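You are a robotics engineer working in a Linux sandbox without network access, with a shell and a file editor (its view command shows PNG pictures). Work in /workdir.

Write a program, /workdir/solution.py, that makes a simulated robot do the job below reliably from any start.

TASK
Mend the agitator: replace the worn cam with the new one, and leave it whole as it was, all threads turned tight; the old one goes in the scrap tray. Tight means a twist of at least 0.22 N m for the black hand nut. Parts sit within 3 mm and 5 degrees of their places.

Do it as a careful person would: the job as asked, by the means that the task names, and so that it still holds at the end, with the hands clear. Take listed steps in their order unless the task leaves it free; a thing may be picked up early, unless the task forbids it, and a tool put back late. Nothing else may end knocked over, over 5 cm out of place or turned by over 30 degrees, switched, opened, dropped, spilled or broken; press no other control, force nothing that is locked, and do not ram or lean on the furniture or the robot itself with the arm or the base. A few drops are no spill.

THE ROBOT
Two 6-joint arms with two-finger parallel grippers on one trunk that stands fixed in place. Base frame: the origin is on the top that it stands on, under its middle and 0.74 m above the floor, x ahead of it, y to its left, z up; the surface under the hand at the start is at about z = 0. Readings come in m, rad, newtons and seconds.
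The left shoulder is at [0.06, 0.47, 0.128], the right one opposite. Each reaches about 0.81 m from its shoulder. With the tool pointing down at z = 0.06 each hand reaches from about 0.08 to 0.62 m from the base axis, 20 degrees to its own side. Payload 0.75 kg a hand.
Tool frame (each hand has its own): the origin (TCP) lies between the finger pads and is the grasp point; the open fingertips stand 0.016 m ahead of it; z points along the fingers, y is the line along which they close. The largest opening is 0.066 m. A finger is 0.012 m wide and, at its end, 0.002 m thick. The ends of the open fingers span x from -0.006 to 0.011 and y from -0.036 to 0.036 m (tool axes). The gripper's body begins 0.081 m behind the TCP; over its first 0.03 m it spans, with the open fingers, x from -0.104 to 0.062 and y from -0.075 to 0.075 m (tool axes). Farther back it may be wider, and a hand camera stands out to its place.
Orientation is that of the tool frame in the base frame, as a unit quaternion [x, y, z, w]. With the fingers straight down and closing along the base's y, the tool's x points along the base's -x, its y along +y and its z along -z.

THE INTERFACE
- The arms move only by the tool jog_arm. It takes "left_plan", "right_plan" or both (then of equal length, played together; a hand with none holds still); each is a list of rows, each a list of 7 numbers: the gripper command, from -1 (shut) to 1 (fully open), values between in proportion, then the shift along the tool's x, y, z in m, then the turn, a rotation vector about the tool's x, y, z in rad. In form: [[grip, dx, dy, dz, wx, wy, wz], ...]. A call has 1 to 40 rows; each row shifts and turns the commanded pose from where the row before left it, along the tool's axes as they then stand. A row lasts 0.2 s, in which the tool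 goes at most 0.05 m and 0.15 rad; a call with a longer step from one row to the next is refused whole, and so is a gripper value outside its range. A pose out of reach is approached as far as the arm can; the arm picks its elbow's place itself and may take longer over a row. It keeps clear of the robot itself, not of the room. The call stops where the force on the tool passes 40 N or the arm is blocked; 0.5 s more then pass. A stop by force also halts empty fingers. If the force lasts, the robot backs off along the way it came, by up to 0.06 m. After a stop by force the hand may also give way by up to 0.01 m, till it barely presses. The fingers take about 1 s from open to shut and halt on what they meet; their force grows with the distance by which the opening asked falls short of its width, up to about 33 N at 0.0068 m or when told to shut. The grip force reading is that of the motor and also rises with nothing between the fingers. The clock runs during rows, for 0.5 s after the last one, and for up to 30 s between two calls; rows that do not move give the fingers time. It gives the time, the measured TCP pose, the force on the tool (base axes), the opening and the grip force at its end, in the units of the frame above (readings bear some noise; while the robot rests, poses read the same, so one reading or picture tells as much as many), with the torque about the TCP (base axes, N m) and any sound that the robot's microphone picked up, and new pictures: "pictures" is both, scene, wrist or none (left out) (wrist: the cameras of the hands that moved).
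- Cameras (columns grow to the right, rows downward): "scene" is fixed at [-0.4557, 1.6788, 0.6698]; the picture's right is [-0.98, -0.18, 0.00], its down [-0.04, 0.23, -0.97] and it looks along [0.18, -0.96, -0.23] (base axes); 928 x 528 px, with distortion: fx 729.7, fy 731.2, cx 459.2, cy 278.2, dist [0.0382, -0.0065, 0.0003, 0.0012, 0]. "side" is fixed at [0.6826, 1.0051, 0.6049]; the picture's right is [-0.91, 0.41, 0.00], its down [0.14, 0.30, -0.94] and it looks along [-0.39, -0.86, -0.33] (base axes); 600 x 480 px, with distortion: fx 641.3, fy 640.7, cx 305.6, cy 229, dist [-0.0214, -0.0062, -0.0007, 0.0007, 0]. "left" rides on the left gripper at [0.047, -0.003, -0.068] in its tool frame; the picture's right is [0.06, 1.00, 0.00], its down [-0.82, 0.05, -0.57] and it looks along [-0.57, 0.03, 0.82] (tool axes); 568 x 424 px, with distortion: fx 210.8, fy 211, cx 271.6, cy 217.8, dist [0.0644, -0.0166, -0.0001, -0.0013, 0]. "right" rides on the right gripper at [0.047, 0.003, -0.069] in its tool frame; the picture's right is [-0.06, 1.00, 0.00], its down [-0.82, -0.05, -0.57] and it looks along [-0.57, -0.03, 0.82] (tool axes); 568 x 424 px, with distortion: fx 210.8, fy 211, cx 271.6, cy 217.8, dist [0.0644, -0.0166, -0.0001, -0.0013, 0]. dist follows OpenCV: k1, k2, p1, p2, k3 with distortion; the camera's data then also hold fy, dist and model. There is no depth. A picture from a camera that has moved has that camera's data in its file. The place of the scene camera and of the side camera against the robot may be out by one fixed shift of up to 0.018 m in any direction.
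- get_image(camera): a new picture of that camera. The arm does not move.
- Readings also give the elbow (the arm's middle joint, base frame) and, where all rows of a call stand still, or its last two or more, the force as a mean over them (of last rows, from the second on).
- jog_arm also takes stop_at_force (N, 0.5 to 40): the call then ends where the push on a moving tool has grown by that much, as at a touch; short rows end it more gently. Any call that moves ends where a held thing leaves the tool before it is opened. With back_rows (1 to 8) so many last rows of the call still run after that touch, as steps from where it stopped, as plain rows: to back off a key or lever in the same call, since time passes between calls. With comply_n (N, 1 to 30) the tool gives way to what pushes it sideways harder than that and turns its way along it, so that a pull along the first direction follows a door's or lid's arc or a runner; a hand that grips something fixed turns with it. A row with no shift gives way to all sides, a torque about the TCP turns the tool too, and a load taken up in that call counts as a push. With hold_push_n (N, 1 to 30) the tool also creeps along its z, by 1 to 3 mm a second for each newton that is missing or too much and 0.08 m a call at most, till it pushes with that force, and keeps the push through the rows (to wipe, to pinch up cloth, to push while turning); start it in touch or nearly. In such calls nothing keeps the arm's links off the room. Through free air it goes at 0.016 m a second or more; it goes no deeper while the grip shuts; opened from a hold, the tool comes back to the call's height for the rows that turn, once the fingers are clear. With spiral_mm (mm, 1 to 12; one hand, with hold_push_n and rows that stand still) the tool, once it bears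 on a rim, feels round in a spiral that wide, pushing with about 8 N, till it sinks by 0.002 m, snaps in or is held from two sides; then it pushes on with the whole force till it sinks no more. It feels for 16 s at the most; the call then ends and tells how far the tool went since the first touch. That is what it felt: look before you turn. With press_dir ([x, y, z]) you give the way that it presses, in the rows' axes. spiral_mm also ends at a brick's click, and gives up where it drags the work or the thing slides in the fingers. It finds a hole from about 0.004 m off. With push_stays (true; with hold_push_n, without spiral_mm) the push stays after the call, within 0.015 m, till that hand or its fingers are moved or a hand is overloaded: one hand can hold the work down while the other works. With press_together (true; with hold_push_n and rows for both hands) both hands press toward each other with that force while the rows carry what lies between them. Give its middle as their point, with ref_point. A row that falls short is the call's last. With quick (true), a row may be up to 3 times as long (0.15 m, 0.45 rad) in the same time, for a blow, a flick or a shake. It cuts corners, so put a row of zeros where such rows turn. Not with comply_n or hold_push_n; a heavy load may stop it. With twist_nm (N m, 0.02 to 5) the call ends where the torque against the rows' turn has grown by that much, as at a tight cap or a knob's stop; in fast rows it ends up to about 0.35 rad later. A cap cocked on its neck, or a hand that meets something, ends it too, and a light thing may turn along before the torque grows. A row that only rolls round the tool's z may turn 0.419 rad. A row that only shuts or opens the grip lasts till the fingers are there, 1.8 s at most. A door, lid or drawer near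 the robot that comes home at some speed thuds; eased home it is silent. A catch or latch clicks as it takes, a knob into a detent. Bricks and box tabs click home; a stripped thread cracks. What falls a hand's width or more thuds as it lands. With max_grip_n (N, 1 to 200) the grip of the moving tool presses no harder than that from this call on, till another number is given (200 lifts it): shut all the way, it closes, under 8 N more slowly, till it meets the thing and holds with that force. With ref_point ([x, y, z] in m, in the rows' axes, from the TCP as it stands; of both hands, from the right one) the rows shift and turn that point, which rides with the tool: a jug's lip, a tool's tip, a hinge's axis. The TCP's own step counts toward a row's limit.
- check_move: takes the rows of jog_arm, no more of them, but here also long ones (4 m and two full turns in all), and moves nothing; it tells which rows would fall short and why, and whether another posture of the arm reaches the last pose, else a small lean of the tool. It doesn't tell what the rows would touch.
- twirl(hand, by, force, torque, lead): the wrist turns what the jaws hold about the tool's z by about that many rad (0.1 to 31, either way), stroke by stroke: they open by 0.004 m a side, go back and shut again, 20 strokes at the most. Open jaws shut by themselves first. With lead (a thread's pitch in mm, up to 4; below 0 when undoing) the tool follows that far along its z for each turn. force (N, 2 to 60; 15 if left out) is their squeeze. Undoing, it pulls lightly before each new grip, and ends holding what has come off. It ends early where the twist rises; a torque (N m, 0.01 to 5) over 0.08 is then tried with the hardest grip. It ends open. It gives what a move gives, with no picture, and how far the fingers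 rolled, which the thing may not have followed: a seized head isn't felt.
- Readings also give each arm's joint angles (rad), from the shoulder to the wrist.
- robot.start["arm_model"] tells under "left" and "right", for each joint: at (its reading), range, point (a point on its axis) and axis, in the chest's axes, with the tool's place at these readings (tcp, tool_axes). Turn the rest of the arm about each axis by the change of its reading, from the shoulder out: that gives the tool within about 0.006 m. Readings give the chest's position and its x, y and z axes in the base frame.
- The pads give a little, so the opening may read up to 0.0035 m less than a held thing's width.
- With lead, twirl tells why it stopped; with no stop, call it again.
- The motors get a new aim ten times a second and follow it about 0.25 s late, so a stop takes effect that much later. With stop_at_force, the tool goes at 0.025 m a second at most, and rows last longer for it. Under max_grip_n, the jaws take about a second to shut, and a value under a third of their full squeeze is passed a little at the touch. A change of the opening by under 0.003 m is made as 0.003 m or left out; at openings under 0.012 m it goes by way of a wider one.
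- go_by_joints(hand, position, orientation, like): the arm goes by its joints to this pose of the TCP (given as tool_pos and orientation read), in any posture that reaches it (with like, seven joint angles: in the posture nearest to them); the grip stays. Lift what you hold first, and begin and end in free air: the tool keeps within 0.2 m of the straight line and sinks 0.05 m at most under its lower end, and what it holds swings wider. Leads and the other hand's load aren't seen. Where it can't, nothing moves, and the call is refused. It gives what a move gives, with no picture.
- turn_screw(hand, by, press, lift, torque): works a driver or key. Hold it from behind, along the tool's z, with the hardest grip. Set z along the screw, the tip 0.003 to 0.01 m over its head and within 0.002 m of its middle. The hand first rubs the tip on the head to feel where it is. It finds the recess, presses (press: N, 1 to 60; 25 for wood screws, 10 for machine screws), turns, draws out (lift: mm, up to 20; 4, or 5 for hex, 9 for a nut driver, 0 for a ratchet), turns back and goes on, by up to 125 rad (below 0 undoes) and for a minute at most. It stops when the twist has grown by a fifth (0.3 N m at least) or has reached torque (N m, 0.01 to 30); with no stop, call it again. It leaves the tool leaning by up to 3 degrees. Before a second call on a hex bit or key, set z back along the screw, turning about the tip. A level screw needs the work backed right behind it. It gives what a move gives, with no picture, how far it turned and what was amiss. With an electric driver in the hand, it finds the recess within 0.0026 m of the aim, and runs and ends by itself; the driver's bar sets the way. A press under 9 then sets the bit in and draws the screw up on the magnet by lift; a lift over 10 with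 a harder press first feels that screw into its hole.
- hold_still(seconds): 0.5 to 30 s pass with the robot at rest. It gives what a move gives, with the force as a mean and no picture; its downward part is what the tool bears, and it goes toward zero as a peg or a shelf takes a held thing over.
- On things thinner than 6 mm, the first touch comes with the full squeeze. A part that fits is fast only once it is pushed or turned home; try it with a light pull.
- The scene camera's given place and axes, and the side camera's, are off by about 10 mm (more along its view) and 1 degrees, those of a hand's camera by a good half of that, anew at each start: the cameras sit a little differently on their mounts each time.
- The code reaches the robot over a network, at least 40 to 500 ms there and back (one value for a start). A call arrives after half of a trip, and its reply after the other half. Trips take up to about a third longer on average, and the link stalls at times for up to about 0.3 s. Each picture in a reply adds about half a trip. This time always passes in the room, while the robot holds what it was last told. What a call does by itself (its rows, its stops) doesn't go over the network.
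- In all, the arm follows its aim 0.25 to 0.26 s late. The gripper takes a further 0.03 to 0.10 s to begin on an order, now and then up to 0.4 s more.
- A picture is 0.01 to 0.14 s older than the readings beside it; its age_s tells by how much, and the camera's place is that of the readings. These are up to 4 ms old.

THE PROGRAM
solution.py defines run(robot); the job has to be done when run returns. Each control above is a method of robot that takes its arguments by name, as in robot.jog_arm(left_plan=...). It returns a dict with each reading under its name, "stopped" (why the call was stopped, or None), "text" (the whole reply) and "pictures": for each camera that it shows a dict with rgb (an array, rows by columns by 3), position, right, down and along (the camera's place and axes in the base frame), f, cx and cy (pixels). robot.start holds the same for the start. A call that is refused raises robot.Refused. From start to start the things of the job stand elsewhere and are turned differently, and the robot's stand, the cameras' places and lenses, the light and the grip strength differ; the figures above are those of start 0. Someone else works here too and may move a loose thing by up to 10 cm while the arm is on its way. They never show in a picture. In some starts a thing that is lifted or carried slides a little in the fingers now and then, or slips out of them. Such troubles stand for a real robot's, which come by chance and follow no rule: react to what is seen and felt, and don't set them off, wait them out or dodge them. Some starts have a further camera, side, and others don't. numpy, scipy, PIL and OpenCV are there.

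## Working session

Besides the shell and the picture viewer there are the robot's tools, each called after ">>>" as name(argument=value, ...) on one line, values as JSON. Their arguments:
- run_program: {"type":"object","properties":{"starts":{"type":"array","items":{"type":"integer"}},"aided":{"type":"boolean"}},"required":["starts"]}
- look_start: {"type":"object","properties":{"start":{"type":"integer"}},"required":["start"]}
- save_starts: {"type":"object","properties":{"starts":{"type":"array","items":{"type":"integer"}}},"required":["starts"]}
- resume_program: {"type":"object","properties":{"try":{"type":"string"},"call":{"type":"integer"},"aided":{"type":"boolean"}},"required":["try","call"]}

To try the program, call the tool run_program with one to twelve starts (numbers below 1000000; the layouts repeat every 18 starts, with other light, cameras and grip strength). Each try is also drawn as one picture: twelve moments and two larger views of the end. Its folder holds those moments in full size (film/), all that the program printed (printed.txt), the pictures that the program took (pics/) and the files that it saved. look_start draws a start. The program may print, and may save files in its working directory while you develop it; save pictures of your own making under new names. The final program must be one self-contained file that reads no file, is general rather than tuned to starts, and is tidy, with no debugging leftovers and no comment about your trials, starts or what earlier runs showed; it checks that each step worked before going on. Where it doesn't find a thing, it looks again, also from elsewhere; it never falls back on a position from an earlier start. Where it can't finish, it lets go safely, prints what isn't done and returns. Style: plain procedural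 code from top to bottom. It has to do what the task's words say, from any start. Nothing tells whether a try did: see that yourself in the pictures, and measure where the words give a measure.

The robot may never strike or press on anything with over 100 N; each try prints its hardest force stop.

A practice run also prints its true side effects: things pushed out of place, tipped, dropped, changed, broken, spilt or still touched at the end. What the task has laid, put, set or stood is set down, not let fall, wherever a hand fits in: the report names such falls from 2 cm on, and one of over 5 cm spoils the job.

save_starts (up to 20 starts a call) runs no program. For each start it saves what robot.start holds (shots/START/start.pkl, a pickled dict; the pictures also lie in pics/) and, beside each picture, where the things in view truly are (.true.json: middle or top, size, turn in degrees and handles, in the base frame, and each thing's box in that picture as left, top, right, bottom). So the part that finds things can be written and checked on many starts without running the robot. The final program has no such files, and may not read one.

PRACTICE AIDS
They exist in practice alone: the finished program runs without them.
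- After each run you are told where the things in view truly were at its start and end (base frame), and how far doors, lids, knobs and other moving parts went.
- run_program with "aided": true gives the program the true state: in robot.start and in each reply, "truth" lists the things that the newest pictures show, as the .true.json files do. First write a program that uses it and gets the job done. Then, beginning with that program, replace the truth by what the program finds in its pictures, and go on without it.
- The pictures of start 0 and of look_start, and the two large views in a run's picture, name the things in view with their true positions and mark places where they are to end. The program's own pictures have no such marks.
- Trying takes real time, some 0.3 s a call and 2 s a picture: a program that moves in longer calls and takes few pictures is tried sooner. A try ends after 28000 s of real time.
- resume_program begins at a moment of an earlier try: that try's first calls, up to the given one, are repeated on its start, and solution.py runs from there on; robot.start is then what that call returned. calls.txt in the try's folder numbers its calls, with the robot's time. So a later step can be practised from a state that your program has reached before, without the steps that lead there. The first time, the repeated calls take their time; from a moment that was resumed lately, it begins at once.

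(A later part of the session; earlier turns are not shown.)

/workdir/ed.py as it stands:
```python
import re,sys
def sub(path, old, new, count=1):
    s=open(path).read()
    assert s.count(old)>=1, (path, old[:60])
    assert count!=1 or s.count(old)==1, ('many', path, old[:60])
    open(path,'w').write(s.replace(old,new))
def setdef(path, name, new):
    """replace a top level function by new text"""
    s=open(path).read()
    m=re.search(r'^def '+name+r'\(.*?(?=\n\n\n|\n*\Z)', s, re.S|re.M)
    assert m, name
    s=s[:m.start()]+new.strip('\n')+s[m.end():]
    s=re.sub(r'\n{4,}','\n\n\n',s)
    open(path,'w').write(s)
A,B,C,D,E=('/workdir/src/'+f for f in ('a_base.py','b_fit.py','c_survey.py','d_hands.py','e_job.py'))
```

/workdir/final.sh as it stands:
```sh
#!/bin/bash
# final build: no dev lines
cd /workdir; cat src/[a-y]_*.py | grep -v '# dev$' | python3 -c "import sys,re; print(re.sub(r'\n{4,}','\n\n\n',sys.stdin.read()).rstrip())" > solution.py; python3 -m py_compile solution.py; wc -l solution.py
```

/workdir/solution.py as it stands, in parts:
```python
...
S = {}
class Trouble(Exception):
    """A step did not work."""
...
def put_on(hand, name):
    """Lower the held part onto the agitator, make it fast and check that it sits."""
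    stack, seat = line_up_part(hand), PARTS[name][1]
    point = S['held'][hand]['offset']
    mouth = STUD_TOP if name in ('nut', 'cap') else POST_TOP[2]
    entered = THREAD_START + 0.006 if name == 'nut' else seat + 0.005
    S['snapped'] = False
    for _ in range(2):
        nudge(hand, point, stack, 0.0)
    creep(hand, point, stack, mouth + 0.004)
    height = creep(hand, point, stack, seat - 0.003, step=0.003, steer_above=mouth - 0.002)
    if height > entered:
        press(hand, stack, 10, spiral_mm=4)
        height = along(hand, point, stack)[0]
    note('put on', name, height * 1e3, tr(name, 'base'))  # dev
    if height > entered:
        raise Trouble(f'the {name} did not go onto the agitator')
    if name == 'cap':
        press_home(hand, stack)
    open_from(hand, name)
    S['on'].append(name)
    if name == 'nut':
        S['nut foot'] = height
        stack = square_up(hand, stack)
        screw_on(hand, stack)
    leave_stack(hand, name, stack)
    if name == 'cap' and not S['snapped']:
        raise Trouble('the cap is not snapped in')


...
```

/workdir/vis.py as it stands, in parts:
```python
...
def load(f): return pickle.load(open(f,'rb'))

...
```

```bash
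cd /workdir && python3 - <<'EOF'
exec(open('/workdir/ed.py').read())
sub(D,"""    if height > entered:
        raise Trouble(f'the {name} did not go onto""","""    if height > entered and not S['snapped']:
        raise Trouble(f'the {name} did not go onto""")
EOF
./final.sh && python3 lint.py; cp solution.py final_059.py; diff final_043.py solution.py; rm -f runs/0[2-4]*/p*.pkl.tmp; df -h /workdir | tail -1
```

```text
1883 solution.py
unused top: ['run']
  long take_fallen 33
set_up unused {'name'}    
inspect unused {'name'}    
long lines []
[]
["# Three straight edges of a finger's outline, as pairs of points in tool axes, for a shut hand.", '# Round things as (radius, foot, top, bore), at their heights in the whole agitator.', '# A dog of the new cam: how far it reaches out, by the angle from its middle.', '# ---------------------------------------------------------------- small geometry', '# ---------------------------------------------------------------- the arms', '# ---------------------------------------------------------------- the hand cameras', '# ---------------------------------------------------------------- fitting round things to a picture', '# ---------------------------------------------------------------- looking round', '# ---------------------------------------------------------------- careful moves along an axis', '# ---------------------------------------------------------------- room for the hand', '# The open hand and the wrist as balls: x, y, z in tool axes, and radius. The fingertips come first.', '# ---------------------------------------------------------------- taking and leaving parts', '# ---------------------------------------------------------------- parts that have fallen', '# ----------------------------------------------------------------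 the nut and the cap', '# ---------------------------------------------------------------- the helping hand', '# ---------------------------------------------------------------- the job']
5a6,7
> import re
> 
202a205
>     """Use a control of the robot, keep its readings, and listen for the cap snapping in or popping out."""
208a212,213
>     for sound in re.findall('snap|click|pop', ' '.join(re.findall('heard.*', reply['text']))):
>         S['snapped'] = sound != 'pop'
1310c1315
<     stack, foot = line_up_over_stack(hand, tilt_for(hand, name)), PARTS[name][1]
---
>     stack, foot = line_up_over_stack(hand, tilt_for(hand, name)), S['nut foot'] if name == 'nut' else PARTS[name][1]
1313c1318
<         foot = unscrew(hand, stack)
---
>         unscrew(hand, stack)
1440a1446
>     S['snapped'] = False
1448c1454
<     if height > entered:
---
>     if height > entered and not S['snapped']:
1455,1456c1461,1463
<         stack = square_up(hand, stack, height)
<         screw_on(hand, stack, height)
---
>         S['nut foot'] = height
>         stack = square_up(hand, stack)
>         screw_on(hand, stack)
1457a1465,1466
>     if name == 'cap' and not S['snapped']:
>         raise Trouble('the cap is not snapped in')
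1554,1555c1563,1564
< def regrip_nut(hand, stack, height, angle):
<     """Open, roll the hand back to an angle and take the nut, whose underside is at a height."""
---
> def regrip_nut(hand, stack, angle):
>     """Open, roll the hand back to an angle and take the nut again."""
1560c1569
<         rise = height + PINCH_HEIGHT['nut'] - now
---
>         rise = S['nut foot'] + PINCH_HEIGHT['nut'] - now
1564c1573
<     shut_on(hand, 'nut', axis_at(stack, height), stack['axes'][:, 2])
---
>     shut_on(hand, 'nut', axis_at(stack, S['nut foot']), stack['axes'][:, 2])
1571a1581,1590
> def follows_pull(hand, stack):
>     """Whether the held nut comes up under a light pull; if not, the pull is taken back."""
>     before = along(hand, PINCH, stack)[0]
>     nudge(hand, PINCH, stack, 0.013, False)
>     if along(hand, PINCH, stack)[0] > before + 0.003:
>         return True
>     nudge(hand, PINCH, stack, -0.013, False)
>     return False
> 
> 
1573,1574c1592
<     """Undo the nut stroke by stroke till it follows a light pull; gives its height then."""
<     height = PARTS['nut'][1]
---
>     """Undo the nut stroke by stroke till it comes up. One that may be loose already is tried first, as it can bind."""
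1576c1594
<         regrip_nut(hand, stack, height, ROLL_END)
---
>         regrip_nut(hand, stack, ROLL_END)
1577a1596,1597
>             if S['nut foot'] > THREAD_START - 0.004 and follows_pull(hand, stack):
>                 return
1580,1586c1600,1602
<         height = min(height + STROKE_RISE, THREAD_START)
<         if height > THREAD_START - 0.0005:
<             before = along(hand, PINCH, stack)[0]
<             nudge(hand, PINCH, stack, 0.013, False)
<             if along(hand, PINCH, stack)[0] > before + 0.003:
<                 return height
<             nudge(hand, PINCH, stack, -0.013, False)
---
>         S['nut foot'] = min(S['nut foot'] + STROKE_RISE, THREAD_START)
>         if S['nut foot'] > THREAD_START - 0.0005 and follows_pull(hand, stack):
>             return
1590c1606
< def square_up(hand, stack, height):
---
> def square_up(hand, stack):
1592c1608
<     (now, across), wanted = along(hand, PINCH, stack), height + PINCH_HEIGHT['nut']
---
>     (now, across), wanted = along(hand, PINCH, stack), S['nut foot'] + PINCH_HEIGHT['nut']
1602c1618
< def screw_on(hand, stack, height):
---
> def screw_on(hand, stack):
1605c1621
<         regrip_nut(hand, stack, height, -ROLL_END)
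---
>         regrip_nut(hand, stack, -ROLL_END)
1610c1626
<         height = max(height - STROKE_RISE, PARTS['nut'][1])
---
>         S['nut foot'] = max(S['nut foot'] - STROKE_RISE, PARTS['nut'][1])
1635c1651
<     """Press the cap down till it snaps in."""
---
>     """Press the cap down till it snaps in. Then ease off, or the opened fingers would sink under its rim."""
1637,1640c1653,1656
<         reply = press(hand, stack, force)
<         if 'snap' in reply['text'] or 'click' in reply['text']:
<             return
<     raise Trouble('the cap did not snap in')
---
>         press(hand, stack, force)
>         if S['snapped']:
>             break
>     press(hand, stack, 1)
1766a1783,1788
> def comes_up(hand):
>     """Raise the hand gently till it is higher than the agitator; tells whether it got there."""
>     p, R = pose(hand)
>     return creep(hand, PINCH, upright(at_height(p + R @ PINCH, 0.0)), max(p[2], 0.24), step=0.012) > 0.235
> 
> 
1768,1771c1790,1793
<     """Bring a hand up from wherever it is, and set down what it carries."""
<     if hand in S['held'] and (S['held'][hand]['name'] in S['on'] or grip_width(hand) < 0.02):
<         del S['held'][hand]
<     if hand not in S['held']:
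---
>     """Bring a hand up from wherever it is, and set down what it carries; what sticks fast stays where it is."""
>     held = S['held'].get(hand)
>     if not held or held['name'] in S['on'] or grip_width(hand) < 0.02 or not comes_up(hand):
>         S['held'].pop(hand, None)
1773,1774c1795
<     p, R = pose(hand)
<     creep(hand, PINCH, upright(at_height(p + R @ PINCH, 0.0)), max(p[2], 0.24), step=0.012)
---
>         comes_up(hand)
1783c1804
< def recover(hand, name):
---
> def recover(hand, name, keep_hold):
1786c1807
<     if not S['pressing']:
---
>     if not (keep_hold and S['pressing']):
1805c1826
<                 recover(hand, name)
---
>                 recover(hand, name, keep_hold=tries < 3)
1825c1846
<     S.update(spots=[], tried=[], done=0)
---
>     S.update({'nut foot': PARTS['nut'][1]}, spots=[], tried=[], snapped=False, done=0)
/dev/vda        252G   18G   64G  22% /
```

>>> run_program(starts=[248,249,250,251,252,253,254,255,256,257,258,259])

```text
start 248: the program ran to its end; ended at 720 s after 595 calls; force stops 0; side effects: none; picture: runs/059_start248/film.png
truly, at the start (base frame, m): agitator base middle [0.199, -0.01, 0.096], turned -123.0 degrees; agitator auger middle [0.199, -0.01, 0.09], turned -123.0 degrees; new cam middle [0.295, 0.285, 0.016], turned -90.0 degrees; thrust ring middle [0.199, -0.01, 0.153], turned -123.0 degrees; black hand nut middle [0.199, -0.01, 0.169], turned -123.0 degrees; blue softener cap middle [0.199, -0.01, 0.201], turned -123.0 degrees; worn cam middle [0.199, -0.01, 0.136], turned -123.0 degrees; scrap tray top [0.285, -0.279, 0.005], turned -87.0 degrees; spares tray middle [0.315, 0.24, 0.007], turned -90.0 degrees; agitator leaflet middle [0.526, -0.024, 0.133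], turned -89.0 degrees; scrap tray middle [0.285, -0.279, 0.015], turned -87.0 degrees
truly, at the end (base frame, m): agitator base middle [0.204, -0.021, 0.096], turned -123.0 degrees; agitator auger middle [0.205, -0.021, 0.09], turned -121.0 degrees; new cam middle [0.204, -0.021, 0.136], turned -123.0 degrees; thrust ring middle [0.204, -0.021, 0.153], turned -136.0 degrees; black hand nut middle [0.204, -0.021, 0.169], turned -154.0 degrees; blue softener cap middle [0.204, -0.021, 0.201], turned -113.0 degrees; worn cam middle [0.288, -0.28, 0.016], turned -156.0 degrees; scrap tray top [0.285, -0.279, 0.005], turned -87.0 degrees; scrap tray middle [0.285, -0.279, 0.015], turned -87.0 degrees; spares tray middle [0.315, 0.24, 0.007], turned -90.0 degrees
The nut is tight, at a twist of 0.50 N m.
The agitator is mended, and the worn cam lies in the scrap tray.

start 249: the program ran to its end; ended at 783 s after 602 calls; force stops 0; side effects: none; picture: runs/059_start249/film.png
truly, at the start (base frame, m): agitator base middle [0.23, -0.024, 0.096], turned -139.0 degrees; agitator auger middle [0.23, -0.024, 0.09], turned -139.0 degrees; new cam middle [0.295, 0.285, 0.016], turned -90.0 degrees; thrust ring middle [0.23, -0.024, 0.153], turned -139.0 degrees; black hand nut middle [0.23, -0.024, 0.169], turned -139.0 degrees; blue softener cap middle [0.23, -0.024, 0.201], turned -139.0 degrees; worn cam middle [0.23, -0.024, 0.136], turned -139.0 degrees; scrap tray top [0.293, -0.264, 0.005], turned -67.0 degrees; spares tray middle [0.315, 0.24, 0.007], turned -90.0 degrees; agitator leaflet middle [0.527, -0.047, 0.133], turned -93.0 degrees; scrap tray middle [0.293, -0.264, 0.015], turned -67.0 degrees
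truly, at the end (base frame, m): agitator base middle [0.234, -0.035, 0.096], turned -139.0 degrees; agitator auger middle [0.234, -0.035, 0.09], turned -138.0 degrees; new cam middle [0.234, -0.035, 0.136], turned -140.0 degrees; thrust ring middle [0.234, -0.035, 0.153], turned -158.0 degrees; black hand nut middle [0.234, -0.035, 0.169], turned -174.0 degrees; blue softener cap middle [0.234, -0.035, 0.201], turned -142.0 degrees; worn cam middle [0.292, -0.264, 0.016], turned -167.0 degrees; scrap tray top [0.293, -0.264, 0.005], turned -67.0 degrees; scrap tray middle [0.293, -0.264, 0.015], turned -67.0 degrees; spares tray middle [0.315, 0.24, 0.007], turned -90.0 degrees
The nut is tight, at a twist of 0.48 N m.
The agitator is mended, and the worn cam lies in the scrap tray.

start 250: the program ran to its end; ended at 805 s after 596 calls; force stops 0; side effects: none; picture: runs/059_start250/film.png
truly, at the start (base frame, m): agitator base middle [0.207, 0.004, 0.096], turned -108.0 degrees; agitator auger middle [0.207, 0.004, 0.09], turned -108.0 degrees; new cam middle [0.195, 0.285, 0.016], turned -90.0 degrees; thrust ring middle [0.207, 0.004, 0.153], turned -108.0 degrees; black hand nut middle [0.207, 0.004, 0.169], turned -108.0 degrees; blue softener cap middle [0.207, 0.004, 0.201], turned -108.0 degrees; worn cam middle [0.207, 0.004, 0.136], turned -108.0 degrees; scrap tray top [0.191, -0.283, 0.005], turned -77.0 degrees; agitator leaflet middle [0.442, -0.02, 0.133], turned -90.0 degrees; spares tray middle [0.215, 0.24, 0.007], turned -90.0 degrees; scrap tray middle [0.191, -0.283, 0.015], turned -77.0 degrees
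truly, at the end (base frame, m): agitator base middle [0.209, 0.01, 0.096], turned -108.0 degrees; agitator auger middle [0.209, 0.009, 0.09], turned -109.0 degrees; new cam middle [0.209, 0.009, 0.136], turned -108.0 degrees; thrust ring middle [0.209, 0.009, 0.153], turned -109.0 degrees; black hand nut middle [0.209, 0.01, 0.169], turned -167.0 degrees; blue softener cap middle [0.209, 0.01, 0.201], turned -108.0 degrees; worn cam middle [0.191, -0.287, 0.016], turned -117.0 degrees; scrap tray top [0.191, -0.283, 0.005], turned -77.0 degrees; scrap tray middle [0.191, -0.283, 0.015], turned -77.0 degrees; spares tray middle [0.215, 0.24, 0.007], turned -90.0 degrees
The nut is tight, at a twist of 0.51 N m.
The agitator is mended, and the worn cam lies in the scrap tray.

start 251: the program ran to its end; ended at 741 s after 574 calls; force stops 0; side effects: none; picture: runs/059_start251/film.png
truly, at the start (base frame, m): agitator base middle [0.251, 0.017, 0.096], turned -82.0 degrees; agitator auger middle [0.251, 0.017, 0.09], turned -82.0 degrees; new cam middle [0.295, 0.285, 0.016], turned -90.0 degrees; thrust ring middle [0.251, 0.017, 0.153], turned -82.0 degrees; black hand nut middle [0.251, 0.017, 0.169], turned -82.0 degrees; blue softener cap middle [0.251, 0.017, 0.201], turned -82.0 degrees; worn cam middle [0.251, 0.017, 0.136], turned -82.0 degrees; scrap tray top [0.277, -0.258, 0.005], turned -99.0 degrees; spares tray middle [0.315, 0.24, 0.007], turned -90.0 degrees; scrap tray middle [0.277, -0.258, 0.015], turned -99.0 degrees; agitator leaflet middle [0.542, -0.018, 0.133], turned -89.0 degrees
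truly, at the end (base frame, m): agitator base middle [0.255, 0.025, 0.096], turned -83.0 degrees; agitator auger middle [0.255, 0.026, 0.09], turned -84.0 degrees; new cam middle [0.255, 0.025, 0.136], turned -84.0 degrees; thrust ring middle [0.255, 0.025, 0.153], turned -80.0 degrees; black hand nut middle [0.255, 0.025, 0.169], turned -133.0 degrees; blue softener cap middle [0.255, 0.025, 0.201], turned -81.0 degrees; worn cam middle [0.276, -0.258, 0.016], turned -105.0 degrees; scrap tray top [0.277, -0.258, 0.005], turned -99.0 degrees; scrap tray middle [0.277, -0.258, 0.015], turned -99.0 degrees; spares tray middle [0.315, 0.24, 0.007], turned -90.0 degrees
The nut is tight, at a twist of 0.50 N m.
The agitator is mended, and the worn cam lies in the scrap tray.

start 252: the program ran to its end; ended at 769 s after 579 calls; force stops 0; side effects: none; picture: runs/059_start252/film.png
truly, at the start (base frame, m): agitator base middle [0.218, -0.028, 0.096], turned -53.0 degrees; agitator auger middle [0.218, -0.028, 0.09], turned -53.0 degrees; new cam middle [0.295, 0.285, 0.016], turned -90.0 degrees; thrust ring middle [0.218, -0.028, 0.153], turned -53.0 degrees; black hand nut middle [0.218, -0.028, 0.169], turned -53.0 degrees; blue softener cap middle [0.218, -0.028, 0.201], turned -53.0 degrees; worn cam middle [0.218, -0.028, 0.136], turned -53.0 degrees; scrap tray top [0.308, -0.278, 0.005], turned -115.0 degrees; scrap tray middle [0.308, -0.278, 0.015], turned -115.0 degrees; agitator leaflet middle [0.53, -0.021, 0.133], turned -95.0 degrees; spares tray middle [0.315, 0.24, 0.007], turned -90.0 degrees
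truly, at the end (base frame, m): agitator base middle [0.221, -0.035, 0.096], turned -53.0 degrees; agitator auger middle [0.222, -0.036, 0.09], turned -53.0 degrees; new cam middle [0.221, -0.035, 0.136], turned -146.0 degrees; thrust ring middle [0.221, -0.035, 0.153], turned -52.0 degrees; black hand nut middle [0.221, -0.035, 0.169], turned -129.0 degrees; blue softener cap middle [0.221, -0.035, 0.201], turned -51.0 degrees; worn cam middle [0.308, -0.275, 0.016], turned -88.0 degrees; scrap tray top [0.308, -0.278, 0.005], turned -115.0 degrees; scrap tray middle [0.308, -0.278, 0.015], turned -115.0 degrees; spares tray middle [0.315, 0.24, 0.007], turned -90.0 degrees
The nut is tight, at a twist of 0.65 N m.
The agitator is mended, and the worn cam lies in the scrap tray.

start 253: the program ran to its end; ended at 1050 s after 747 calls; force stops 0; side effects: none; picture: runs/059_start253/film.png
truly, at the start (base frame, m): agitator base middle [0.243, 0.013, 0.096], turned -105.0 degrees; agitator auger middle [0.243, 0.013, 0.09], turned -105.0 degrees; new cam middle [0.295, 0.285, 0.016], turned -90.0 degrees; thrust ring middle [0.243, 0.013, 0.153], turned -105.0 degrees; black hand nut middle [0.243, 0.013, 0.169], turned -105.0 degrees; blue softener cap middle [0.243, 0.013, 0.201], turned -105.0 degrees; worn cam middle [0.243, 0.013, 0.136], turned -105.0 degrees; scrap tray top [0.286, -0.235, 0.005], turned -90.0 degrees; spares tray middle [0.315, 0.24, 0.007], turned -90.0 degrees; scrap tray middle [0.286, -0.235, 0.015], turned -90.0 degrees; agitator leaflet middle [0.541, -0.028, 0.133], turned -91.0 degrees
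truly, at the end (base frame, m): agitator base middle [0.255, 0.024, 0.096], turned -105.0 degrees; agitator auger middle [0.255, 0.025, 0.09], turned -104.0 degrees; new cam middle [0.255, 0.024, 0.136], turned -105.0 degrees; thrust ring middle [0.255, 0.025, 0.153], turned -69.0 degrees; black hand nut middle [0.255, 0.024, 0.169], turned -96.0 degrees; blue softener cap middle [0.255, 0.024, 0.201], turned -143.0 degrees; worn cam middle [0.288, -0.234, 0.016], turned -122.0 degrees; scrap tray top [0.286, -0.235, 0.005], turned -90.0 degrees; scrap tray middle [0.286, -0.235, 0.015], turned -90.0 degrees; spares tray middle [0.315, 0.241, 0.007], turned -90.0 degrees
Trying again because the cap does not lie well in the fingers.
Trying again because the cap slipped out of the fingers.
Trying again because the nut slipped out of the fingers.
The nut is tight, at a twist of 0.49 N m.
The agitator is mended, and the worn cam lies in the scrap tray.

start 254: the program ran to its end; ended at 721 s after 592 calls; force stops 0; side effects: none; picture: runs/059_start254/film.png
truly, at the start (base frame, m): agitator base middle [0.228, -0.017, 0.096], turned -127.0 degrees; agitator auger middle [0.228, -0.017, 0.09], turned -127.0 degrees; new cam middle [0.295, 0.285, 0.016], turned -90.0 degrees; thrust ring middle [0.228, -0.017, 0.153], turned -127.0 degrees; black hand nut middle [0.228, -0.017, 0.169], turned -127.0 degrees; blue softener cap middle [0.228, -0.017, 0.201], turned -127.0 degrees; worn cam middle [0.228, -0.017, 0.136], turned -127.0 degrees; scrap tray top [0.307, -0.251, 0.005], turned -83.0 degrees; scrap tray middle [0.307, -0.251, 0.015], turned -83.0 degrees; spares tray middle [0.315, 0.24, 0.007], turned -90.0 degrees;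 agitator leaflet middle [0.528, -0.023, 0.133], turned -93.0 degrees
truly, at the end (base frame, m): agitator base middle [0.233, -0.025, 0.096], turned -128.0 degrees; agitator auger middle [0.233, -0.025, 0.09], turned -129.0 degrees; new cam middle [0.233, -0.025, 0.136], turned -131.0 degrees; thrust ring middle [0.234, -0.025, 0.153], turned -143.0 degrees; black hand nut middle [0.233, -0.025, 0.169], turned -172.0 degrees; blue softener cap middle [0.233, -0.025, 0.201], turned -127.0 degrees; worn cam middle [0.305, -0.252, 0.016], turned -154.0 degrees; scrap tray top [0.307, -0.251, 0.005], turned -83.0 degrees; scrap tray middle [0.307, -0.251, 0.015], turned -83.0 degrees; spares tray middle [0.315, 0.24, 0.007], turned -90.0 degrees
The nut is tight, at a twist of 0.50 N m.
The agitator is mended, and the worn cam lies in the scrap tray.

start 255: the program ran to its end; ended at 879 s after 628 calls; force stops 0; side effects: none; picture: runs/059_start255/film.png
truly, at the start (base frame, m): agitator base middle [0.257, -0.001, 0.096], turned -78.0 degrees; agitator auger middle [0.257, -0.001, 0.09], turned -78.0 degrees; new cam middle [0.295, 0.285, 0.016], turned -90.0 degrees; thrust ring middle [0.257, -0.001, 0.153], turned -78.0 degrees; black hand nut middle [0.257, -0.001, 0.169], turned -78.0 degrees; blue softener cap middle [0.257, -0.001, 0.201], turned -78.0 degrees; worn cam middle [0.257, -0.001, 0.136], turned -78.0 degrees; scrap tray top [0.311, -0.236, 0.005], turned -82.0 degrees; scrap tray middle [0.311, -0.236, 0.015], turned -82.0 degrees; spares tray middle [0.315, 0.24, 0.007], turned -90.0 degrees; agitator leaflet middle [0.543, -0.047, 0.133], turned -91.0 degrees
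truly, at the end (base frame, m): agitator base middle [0.261, -0.007, 0.096], turned -77.0 degrees; agitator auger middle [0.261, -0.007, 0.09], turned -76.0 degrees; new cam middle [0.261, -0.007, 0.136], turned -79.0 degrees; thrust ring middle [0.261, -0.006, 0.153], turned -57.0 degrees; black hand nut middle [0.261, -0.007, 0.169], turned -107.0 degrees; blue softener cap middle [0.261, -0.007, 0.201], turned -78.0 degrees; worn cam middle [0.312, -0.233, 0.016], turned -101.0 degrees; scrap tray top [0.311, -0.236, 0.005], turned -82.0 degrees; spares tray middle [0.315, 0.24, 0.007], turned -90.0 degrees; scrap tray middle [0.311, -0.236, 0.015], turned -82.0 degrees
The nut is tight, at a twist of 0.54 N m.
The agitator is mended, and the worn cam lies in the scrap tray.

start 256: the program ran to its end; ended at 814 s after 616 calls; force stops 0; side effects: none; picture: runs/059_start256/film.png
truly, at the start (base frame, m): agitator base middle [0.185, -0.09, 0.096], turned -91.0 degrees; agitator auger middle [0.185, -0.09, 0.09], turned -91.0 degrees; new cam middle [0.245, 0.235, 0.016], turned -90.0 degrees; thrust ring middle [0.185, -0.09, 0.153], turned -91.0 degrees; black hand nut middle [0.185, -0.09, 0.169], turned -91.0 degrees; blue softener cap middle [0.185, -0.09, 0.201], turned -91.0 degrees; worn cam middle [0.185, -0.09, 0.136], turned -91.0 degrees; scrap tray top [0.243, -0.326, 0.005], turned -91.0 degrees; scrap tray middle [0.243, -0.326, 0.015], turned -91.0 degrees; agitator leaflet middle [0.477, -0.068, 0.133], turned -87.0 degrees; spares tray middle [0.265, 0.19, 0.007], turned -90.0 degrees
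truly, at the end (base frame, m): agitator base middle [0.189, -0.097, 0.096], turned -89.0 degrees; agitator auger middle [0.19, -0.098, 0.09], turned -88.0 degrees; new cam middle [0.189, -0.097, 0.136], turned -73.0 degrees; thrust ring middle [0.189, -0.097, 0.153], turned -97.0 degrees; black hand nut middle [0.189, -0.097, 0.169], turned -135.0 degrees; blue softener cap middle [0.189, -0.097, 0.201], turned -105.0 degrees; worn cam middle [0.245, -0.322, 0.016], turned -122.0 degrees; scrap tray top [0.243, -0.326, 0.005], turned -91.0 degrees; scrap tray middle [0.243, -0.326, 0.015], turned -91.0 degrees; spares tray middle [0.265, 0.19, 0.007], turned -90.0 degrees; agitator leaflet middle [0.477, -0.068, 0.133], turned -87.0 degrees
The nut is tight, at a twist of 0.48 N m.
The agitator is mended, and the worn cam lies in the scrap tray.

start 257: the program ran to its end; ended at 813 s after 588 calls; force stops 0; side effects: none; picture: runs/059_start257/film.png
truly, at the start (base frame, m): agitator base middle [0.18, -0.115, 0.096], turned -80.0 degrees; agitator auger middle [0.18, -0.115, 0.09], turned -80.0 degrees; new cam middle [0.245, 0.235, 0.016], turned -90.0 degrees; thrust ring middle [0.18, -0.115, 0.153], turned -80.0 degrees; blue softener cap middle [0.18, -0.115, 0.201], turned -80.0 degrees; worn cam middle [0.18, -0.115, 0.136], turned -80.0 degrees; scrap tray top [0.263, -0.328, 0.005], turned -93.0 degrees; scrap tray middle [0.263, -0.328, 0.015], turned -93.0 degrees; agitator leaflet middle [0.479, -0.036, 0.133], turned -95.0 degrees; spares tray middle [0.265, 0.19, 0.007], turned -90.0 degrees
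truly, at the end (base frame, m): agitator base middle [0.183, -0.117, 0.096], turned -79.0 degrees; agitator auger middle [0.184, -0.118, 0.09], turned -85.0 degrees; new cam middle [0.184, -0.118, 0.136], turned -171.0 degrees; thrust ring middle [0.183, -0.117, 0.153], turned -77.0 degrees; black hand nut middle [0.183, -0.117, 0.169], turned -134.0 degrees; blue softener cap middle [0.183, -0.117, 0.201], turned -75.0 degrees; worn cam middle [0.261, -0.328, 0.016], turned -113.0 degrees; scrap tray top [0.263, -0.328, 0.005], turned -93.0 degrees; scrap tray middle [0.263, -0.328, 0.015], turned -93.0 degrees; spares tray middle [0.265, 0.19, 0.007], turned -90.0 degrees
The nut is tight, at a twist of 0.48 N m.
The agitator is mended, and the worn cam lies in the scrap tray.

start 258: the program ran to its end; ended at 859 s after 575 calls; force stops 0; side effects: none; picture: runs/059_start258/film.png
truly, at the start (base frame, m): agitator base middle [0.252, 0.007, 0.096], turned -109.0 degrees; agitator auger middle [0.252, 0.007, 0.09], turned -109.0 degrees; new cam middle [0.245, 0.285, 0.016], turned -90.0 degrees; thrust ring middle [0.252, 0.007, 0.153], turned -109.0 degrees; black hand nut middle [0.252, 0.007, 0.169], turned -109.0 degrees; blue softener cap middle [0.252, 0.007, 0.201], turned -109.0 degrees; worn cam middle [0.252, 0.007, 0.136], turned -109.0 degrees; scrap tray top [0.241, -0.277, 0.005], turned -75.0 degrees; agitator leaflet middle [0.494, -0.036, 0.133], turned -90.0 degrees; spares tray middle [0.265, 0.24, 0.007], turned -90.0 degrees; scrap tray middle [0.241, -0.277, 0.015], turned -75.0 degrees
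truly, at the end (base frame, m): agitator base middle [0.256, 0.01, 0.096], turned -106.0 degrees; agitator auger middle [0.256, 0.011, 0.09], turned -106.0 degrees; new cam middle [0.256, 0.01, 0.136], turned -107.0 degrees; thrust ring middle [0.257, 0.01, 0.153], turned -104.0 degrees; black hand nut middle [0.256, 0.01, 0.169], turned -156.0 degrees; blue softener cap middle [0.256, 0.01, 0.201], turned -105.0 degrees; worn cam middle [0.241, -0.278, 0.016], turned -120.0 degrees; scrap tray top [0.241, -0.277, 0.005], turned -75.0 degrees; scrap tray middle [0.241, -0.277, 0.015], turned -75.0 degrees; spares tray middle [0.265, 0.24, 0.007], turned -90.0 degrees
The nut is tight, at a twist of 0.46 N m.
The agitator is mended, and the worn cam lies in the scrap tray.

start 259: the program ran to its end; ended at 771 s after 591 calls; force stops 0; side effects: none; picture: runs/059_start259/film.png
truly, at the start (base frame, m): agitator base middle [0.173, 0.008, 0.096], turned -80.0 degrees; agitator auger middle [0.173, 0.008, 0.09], turned -80.0 degrees; new cam middle [0.195, 0.285, 0.016], turned -90.0 degrees; thrust ring middle [0.173, 0.008, 0.153], turned -80.0 degrees; black hand nut middle [0.173, 0.008, 0.169], turned -80.0 degrees; blue softener cap middle [0.173, 0.008, 0.201], turned -80.0 degrees; worn cam middle [0.173, 0.008, 0.136], turned -80.0 degrees; scrap tray top [0.199, -0.243, 0.005], turned -108.0 degrees; agitator leaflet middle [0.439, -0.041, 0.133], turned -88.0 degrees; spares tray middle [0.215, 0.24, 0.007], turned -90.0 degrees; scrap tray middle [0.199, -0.243, 0.015], turned -108.0 degrees
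truly, at the end (base frame, m): agitator base middle [0.172, 0.019, 0.096], turned -79.0 degrees; agitator auger middle [0.172, 0.019, 0.09], turned -77.0 degrees; new cam middle [0.172, 0.019, 0.136], turned -170.0 degrees; thrust ring middle [0.172, 0.019, 0.153], turned -76.0 degrees; black hand nut middle [0.172, 0.019, 0.169], turned -139.0 degrees; blue softener cap middle [0.172, 0.019, 0.201], turned -78.0 degrees; worn cam middle [0.199, -0.241, 0.016], turned -96.0 degrees; scrap tray top [0.199, -0.243, 0.005], turned -108.0 degrees; scrap tray middle [0.199, -0.243, 0.015], turned -108.0 degrees; spares tray middle [0.215, 0.24, 0.007], turned -90.0 degrees; agitator leaflet middle [0.439, -0.041, 0.133], turned -88.0 degrees
The nut is tight, at a twist of 0.52 N m.
The agitator is mended, and the worn cam lies in the scrap tray.
```

```bash
cd /workdir; cp -r runs/059_start256 keep/; ls runs/059_start256/pics | grep png | tr '\n' ' ' | sed 's/.png//g'; echo; awk '$1>=240 && $1<=500 {printf "%s:%.1f%s ", $1, $2-p, ($4=="jog_arm"?"":substr($4,1,3))} {p=$2}' runs/059_start256/calls.txt; cat k2.py
```

```text
000_left 000_right 000_scene 000_side 005_left 007_left 009_left 012_left 014_left 018_right 020_right 023_right 025_right 027_right 031_left 045_right 048_right 053_right 072_right 082_right 086_right 088_right 095_right 159_right 168_right 171_right 174_right 179_right 184_right 209_right 218_right 222_right 224_right 226_right 231_right 235_right 266_right 268_right 277_right 279_right 287_left 289_left 291_left 293_left 298_left 304_left 314_left 317_left 321_left 359_left 363_right 364_right 366_right 371_right 400_right 402_right 403_right 407_left 418_right 419_right 423_right 425_right 427_right 429_right 433_right 443_right 445_right 450_right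 482_right 484_right 485_right 488_right 490_right 492_right 494_right 499_right 510_right 512_right 516_right 598_right 601_right 603_right 605_right 607_right 612_right 614_right 616_right 622_right 631_right 633_right 637_right 661_right 668_right 
240:1.1 241:0.2get 242:2.3 243:0.2get 244:1.4 245:1.5 246:1.1 247:2.3 248:3.7go_ 249:2.1 250:0.2get 251:3.4 252:0.2get 253:3.5 254:0.1get 255:1.3 256:0.2get 257:0.3che 258:2.0 259:2.1 260:2.1 261:0.2get 262:0.3che 263:1.0 264:2.1 265:2.1 266:0.2get 267:1.2 268:0.9 269:0.9 270:0.9 271:0.9 272:0.9 273:0.9 274:1.7 275:1.8 276:0.2get 277:3.4 278:0.2get 279:1.7 280:2.1 281:2.1 282:0.2get 283:1.1 284:0.9 285:0.9 286:0.9 287:0.9 288:0.9 289:0.9 290:0.9 291:1.0 292:0.9 293:0.9 294:0.9 295:0.8 296:0.9 297:0.9 298:0.9 299:0.9 300:0.9 301:0.9 302:0.9 303:0.9 304:0.9 305:0.9 306:0.9 307:0.8 308:0.9 309:1.1 310:0.9 311:0.9 312:0.9 313:0.9 314:0.9 315:0.9 316:0.9 317:0.9 318:1.1 319:0.2get 320:4.3 321:2.3 322:0.2get 323:0.3get 324:1.1 325:0.2get 326:1.2 327:2.1 328:2.1 329:2.1 330:0.2get 331:2.0 332:0.9 333:0.9 334:0.9 335:0.9 336:1.1 337:0.9 338:0.8 339:0.9 340:0.9 341:0.9 342:0.9 343:1.0 344:1.7 345:1.5 346:0.9 347:1.1 348:0.9 349:0.9 350:0.9 351:0.9 352:0.8 353:0.9 354:0.9 355:1.0 356:1.1 357:1.1 358:0.2get 359:1.3 360:0.2get 361:0.4get 362:3.0 363:3.5 364:0.2get 365:1.6 366:3.2go_ 367:1.1 368:2.1 369:2.1 370:1.5 371:1.3 372:1.8 373:2.3 374:2.3 375:0.2get 376:0.3get 377:3.0 378:2.1 379:0.2get 380:2.4 381:0.2get 382:2.5 383:0.1get 384:1.3 385:0.2get 386:0.3che 387:2.4 388:2.1 389:0.2get 390:1.0 391:0.9 392:0.9 393:0.9 394:0.9 395:0.9 396:0.9 397:1.7 398:1.7 399:0.2get 400:2.7 401:0.1get 402:1.7 403:2.1 404:2.1 405:0.2get 406:1.2 407:0.9 408:0.9 409:0.9 410:0.9 411:0.9 412:0.8 413:0.9 414:1.0 415:0.9 416:0.9 417:0.9 418:0.9 419:0.9 420:0.9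 421:0.9 422:0.9 423:0.9 424:0.9 425:0.9 426:1.1 427:0.9 428:0.8 429:0.9 430:0.9 431:0.9 432:0.9 433:0.9 434:1.0 435:1.1 436:0.2get 437:1.2 438:0.2get 439:0.4get 440:3.1 441:2.1 442:0.1get 443:2.4 444:0.2get 445:2.3 446:0.2get 447:1.3 448:0.2get 449:0.3che 450:1.9 451:2.1 452:2.1 453:0.2get 454:1.0 455:0.9 456:0.9 457:0.9 458:0.9 459:0.9 460:0.9 461:1.5 462:1.7 463:0.1get 464:2.6 465:0.2get 466:1.6 467:2.1 468:2.0 469:0.2get 470:1.2 471:0.9 472:0.8 473:0.9 474:0.9 475:0.9 476:0.9 477:0.9 478:0.9 479:0.9 480:0.9 481:0.9 482:0.9 483:0.9 484:0.9 485:0.9 486:0.9 487:1.0 488:1.4 489:2.3 490:0.9 491:0.9 492:0.9 493:1.1 494:0.9 495:0.9 496:5.3 497:1.1 498:3.7 499:0.9 500:0.9 def run(robot):
    get_ready(robot)
    save_state('ready')
    raise SystemError('calibration only')
```

View /workdir/runs/059_start256/film.png

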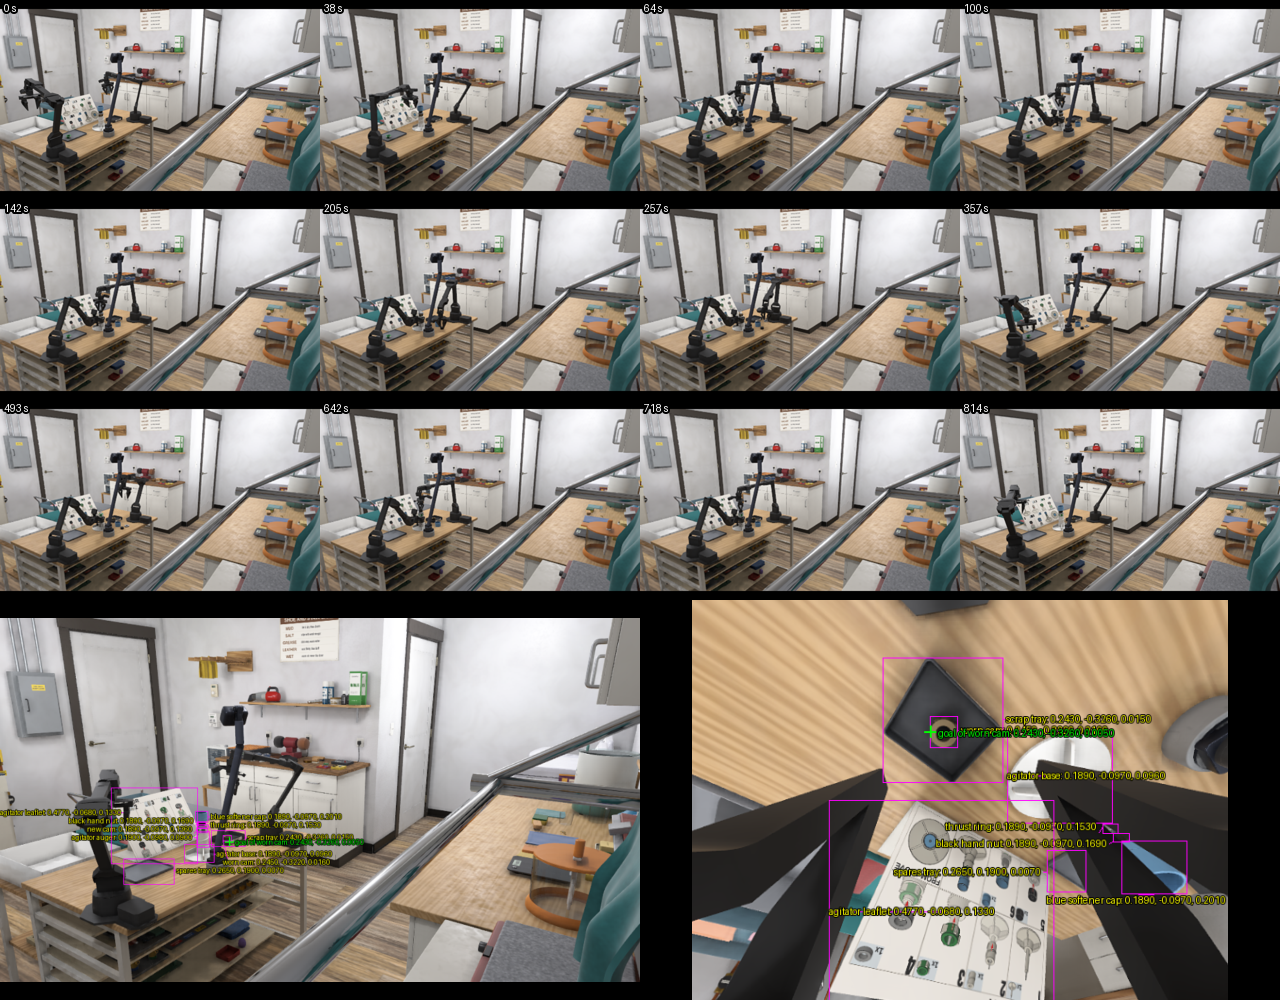

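```bash
cd /workdir && python3 - <<'EOF'
from PIL import Image, ImageDraw
import json, numpy as np
ks='403 419 427 450 482 484 494 598 607 668'.split()
W=Image.new('RGB',(5*260,2*400))
for i,k in enumerate(ks):
    f=f'runs/059_start256/pics/{k}_right'
    c=json.load(open(f+'.json')); im=Image.open(f+'.png').convert('RGB')
    d=np.array([.189,-.097,.10])-c['position']; x,y,z=d@c['right'],d@c['down'],d@c['along']
    u,v=c['cx']+c['f']*x/z,c['cy']+c['f']*y/z
    t=im.crop((int(u-65),int(v-110),int(u+65),int(v+90))).resize((260,400),Image.LANCZOS)
    ImageDraw.Draw(t).text((3,3),k,fill=(255,0,0))
    W.paste(t,(i%5*260,i//5*400))
W.save('/tmp/m.png')
EOF
```

```text
(no output)
```

View /tmp/m.png

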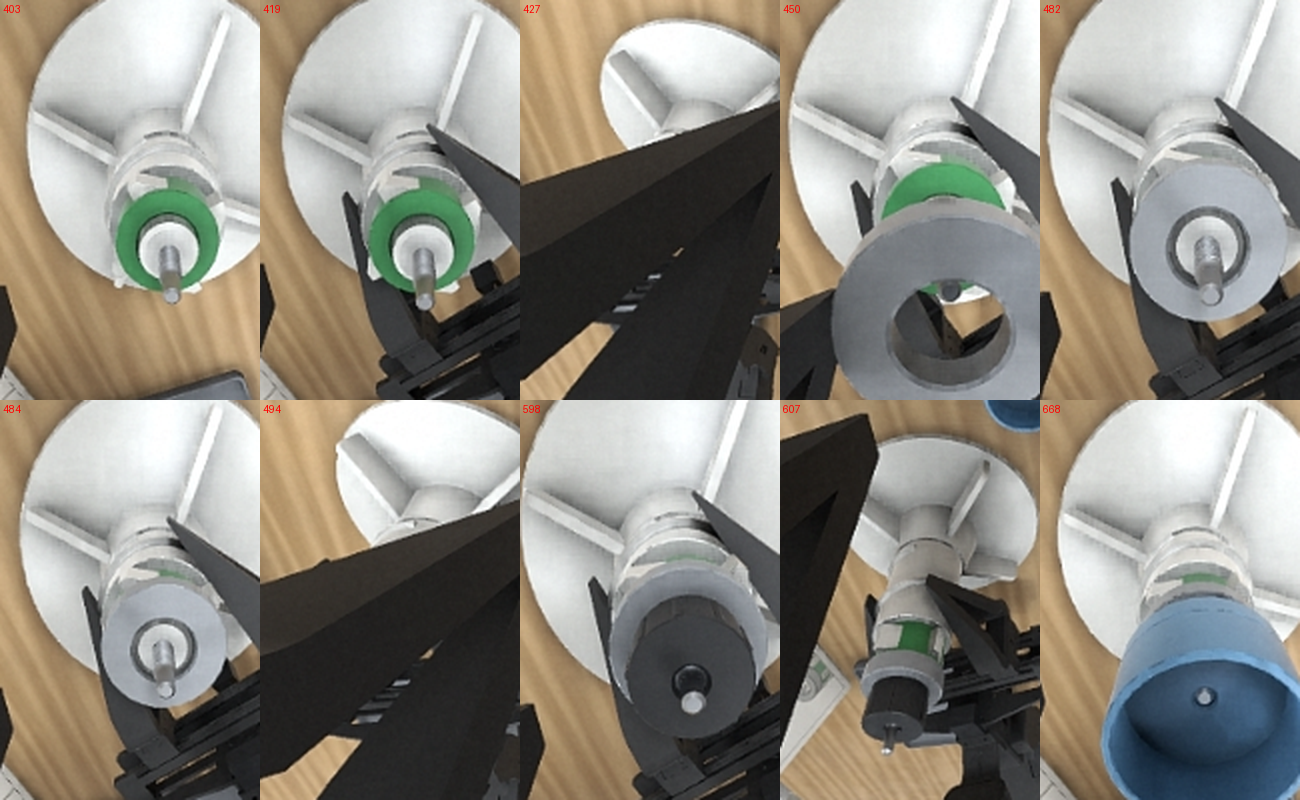

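```bash
cd /workdir; printf 'def run(robot):\n    pass\n' > solution.py; awk '$1>=485 && $1<=570 {printf "%s:%.1f%s ", $1, $2-p, ($4=="jog_arm"?"":substr($4,1,3))} {p=$2}' runs/059_start256/calls.txt
```

```text
485:0.9 486:0.9 487:1.0 488:1.4 489:2.3 490:0.9 491:0.9 492:0.9 493:1.1 494:0.9 495:0.9 496:5.3 497:1.1 498:3.7 499:0.9 500:0.9 501:1.2 502:0.9 503:5.3 504:1.1 505:3.7 506:0.9 507:1.0 508:1.1 509:0.9 510:5.3 511:1.1 512:3.6 513:0.9 514:0.9 515:0.9 516:1.3 517:1.0 518:5.3 519:1.1 520:3.7 521:1.0 522:0.9 523:0.9 524:1.5 525:0.9 526:5.2 527:1.1 528:3.7 529:1.3 530:0.9 531:8.7 532:6.5 533:1.1 534:3.7 535:1.3 536:0.9 537:8.9 538:0.9 539:0.9 540:1.1 541:0.8 542:0.9 543:0.9 544:0.9 545:1.3 546:1.1 547:0.2get 548:3.1 549:2.1 550:0.2get 551:2.4 552:0.2get 553:2.1 554:0.2get 555:1.2 556:0.2get 557:0.3che 558:2.0 559:2.1 560:2.1 561:0.2get 562:2.3 563:0.1get 564:1.3 565:0.2get 566:0.3che 567:2.1 568:2.1 569:2.1 570:0.2get 
```

>>> resume_program(try="059_start256", call=487)

```text
start 256: the program ran to its end; ended at 607 s after 0 calls; force stops 0; side effects: agitator auger is still touched; picture: runs/060_start256/film.png
truly, at the start (base frame, m): agitator base middle [0.185, -0.09, 0.096], turned -91.0 degrees; agitator auger middle [0.185, -0.09, 0.09], turned -91.0 degrees; new cam middle [0.245, 0.235, 0.016], turned -90.0 degrees; thrust ring middle [0.185, -0.09, 0.153], turned -91.0 degrees; black hand nut middle [0.185, -0.09, 0.169], turned -91.0 degrees; blue softener cap middle [0.185, -0.09, 0.201], turned -91.0 degrees; worn cam middle [0.185, -0.09, 0.136], turned -91.0 degrees; scrap tray top [0.243, -0.326, 0.005], turned -91.0 degrees; scrap tray middle [0.243, -0.326, 0.015], turned -91.0 degrees; agitator leaflet middle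 [0.477, -0.068, 0.133], turned -87.0 degrees; spares tray middle [0.265, 0.19, 0.007], turned -90.0 degrees
truly, at the end (base frame, m): agitator base middle [0.189, -0.096, 0.096], turned -89.0 degrees; agitator auger middle [0.189, -0.097, 0.09], turned -88.0 degrees; new cam middle [0.189, -0.097, 0.136], turned -91.0 degrees; thrust ring middle [0.189, -0.096, 0.153], turned -106.0 degrees; black hand nut middle [0.189, -0.096, 0.177], turned -145.0 degrees; blue softener cap middle [0.09, -0.218, 0.02], turned -80.0 degrees; worn cam middle [0.245, -0.322, 0.016], turned -122.0 degrees; scrap tray top [0.243, -0.326, 0.005], turned -91.0 degrees; scrap tray middle [0.243, -0.326, 0.015], turned -91.0 degrees; agitator leaflet middle [0.477, -0.068, 0.133], turned -87.0 degrees; spares tray middle [0.265, 0.19, 0.007], turned -90.0 degrees
```

>>> resume_program(try="059_start256", call=530)

```text
start 256: the program ran to its end; ended at 687 s after 0 calls; force stops 0; side effects: agitator auger is still touched; agitator nut is still touched; picture: runs/061_start256/film.png
truly, at the start (base frame, m): agitator base middle [0.185, -0.09, 0.096], turned -91.0 degrees; agitator auger middle [0.185, -0.09, 0.09], turned -91.0 degrees; new cam middle [0.245, 0.235, 0.016], turned -90.0 degrees; thrust ring middle [0.185, -0.09, 0.153], turned -91.0 degrees; black hand nut middle [0.185, -0.09, 0.169], turned -91.0 degrees; blue softener cap middle [0.185, -0.09, 0.201], turned -91.0 degrees; worn cam middle [0.185, -0.09, 0.136], turned -91.0 degrees; scrap tray top [0.243, -0.326, 0.005], turned -91.0 degrees; scrap tray middle [0.243, -0.326, 0.015], turned -91.0 degrees; agitator leaflet middle [0.477, -0.068, 0.133], turned -87.0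 degrees; spares tray middle [0.265, 0.19, 0.007], turned -90.0 degrees
truly, at the end (base frame, m): agitator base middle [0.189, -0.096, 0.096], turned -89.0 degrees; agitator auger middle [0.19, -0.097, 0.09], turned -88.0 degrees; new cam middle [0.189, -0.096, 0.136], turned -73.0 degrees; thrust ring middle [0.189, -0.096, 0.153], turned -97.0 degrees; black hand nut middle [0.189, -0.096, 0.171], turned 7.0 degrees; blue softener cap middle [0.09, -0.218, 0.02], turned -80.0 degrees; worn cam middle [0.245, -0.322, 0.016], turned -122.0 degrees; scrap tray top [0.243, -0.326, 0.005], turned -91.0 degrees; scrap tray middle [0.243, -0.326, 0.015], turned -91.0 degrees; agitator leaflet middle [0.477, -0.068, 0.133], turned -87.0 degrees; spares tray middle [0.265, 0.19, 0.007], turned -90.0 degrees
```

>>> resume_program(try="059_start256", call=547)

```text
start 256: the program ran to its end; ended at 727 s after 0 calls; force stops 0; side effects: agitator auger is still touched; picture: runs/062_start256/film.png
truly, at the start (base frame, m): agitator base middle [0.185, -0.09, 0.096], turned -91.0 degrees; agitator auger middle [0.185, -0.09, 0.09], turned -91.0 degrees; new cam middle [0.245, 0.235, 0.016], turned -90.0 degrees; thrust ring middle [0.185, -0.09, 0.153], turned -91.0 degrees; black hand nut middle [0.185, -0.09, 0.169], turned -91.0 degrees; blue softener cap middle [0.185, -0.09, 0.201], turned -91.0 degrees; worn cam middle [0.185, -0.09, 0.136], turned -91.0 degrees; scrap tray top [0.243, -0.326, 0.005], turned -91.0 degrees; scrap tray middle [0.243, -0.326, 0.015], turned -91.0 degrees; agitator leaflet middle [0.477, -0.068, 0.133], turned -87.0 degrees; spares tray middle [0.265, 0.19, 0.007], turned -90.0 degrees
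truly, at the end (base frame, m): agitator base middle [0.189, -0.096, 0.096], turned -89.0 degrees; agitator auger middle [0.19, -0.097, 0.09], turned -88.0 degrees; new cam middle [0.189, -0.097, 0.136], turned -73.0 degrees; thrust ring middle [0.189, -0.096, 0.153], turned -97.0 degrees; black hand nut middle [0.189, -0.096, 0.169], turned -135.0 degrees; blue softener cap middle [0.09, -0.218, 0.02], turned -80.0 degrees; worn cam middle [0.245, -0.322, 0.016], turned -122.0 degrees; scrap tray top [0.243, -0.326, 0.005], turned -91.0 degrees; scrap tray middle [0.243, -0.326, 0.015], turned -91.0 degrees; agitator leaflet middle [0.477, -0.068, 0.133], turned -87.0 degrees; spares tray middle [0.265, 0.19, 0.007], turned -90.0 degrees
```

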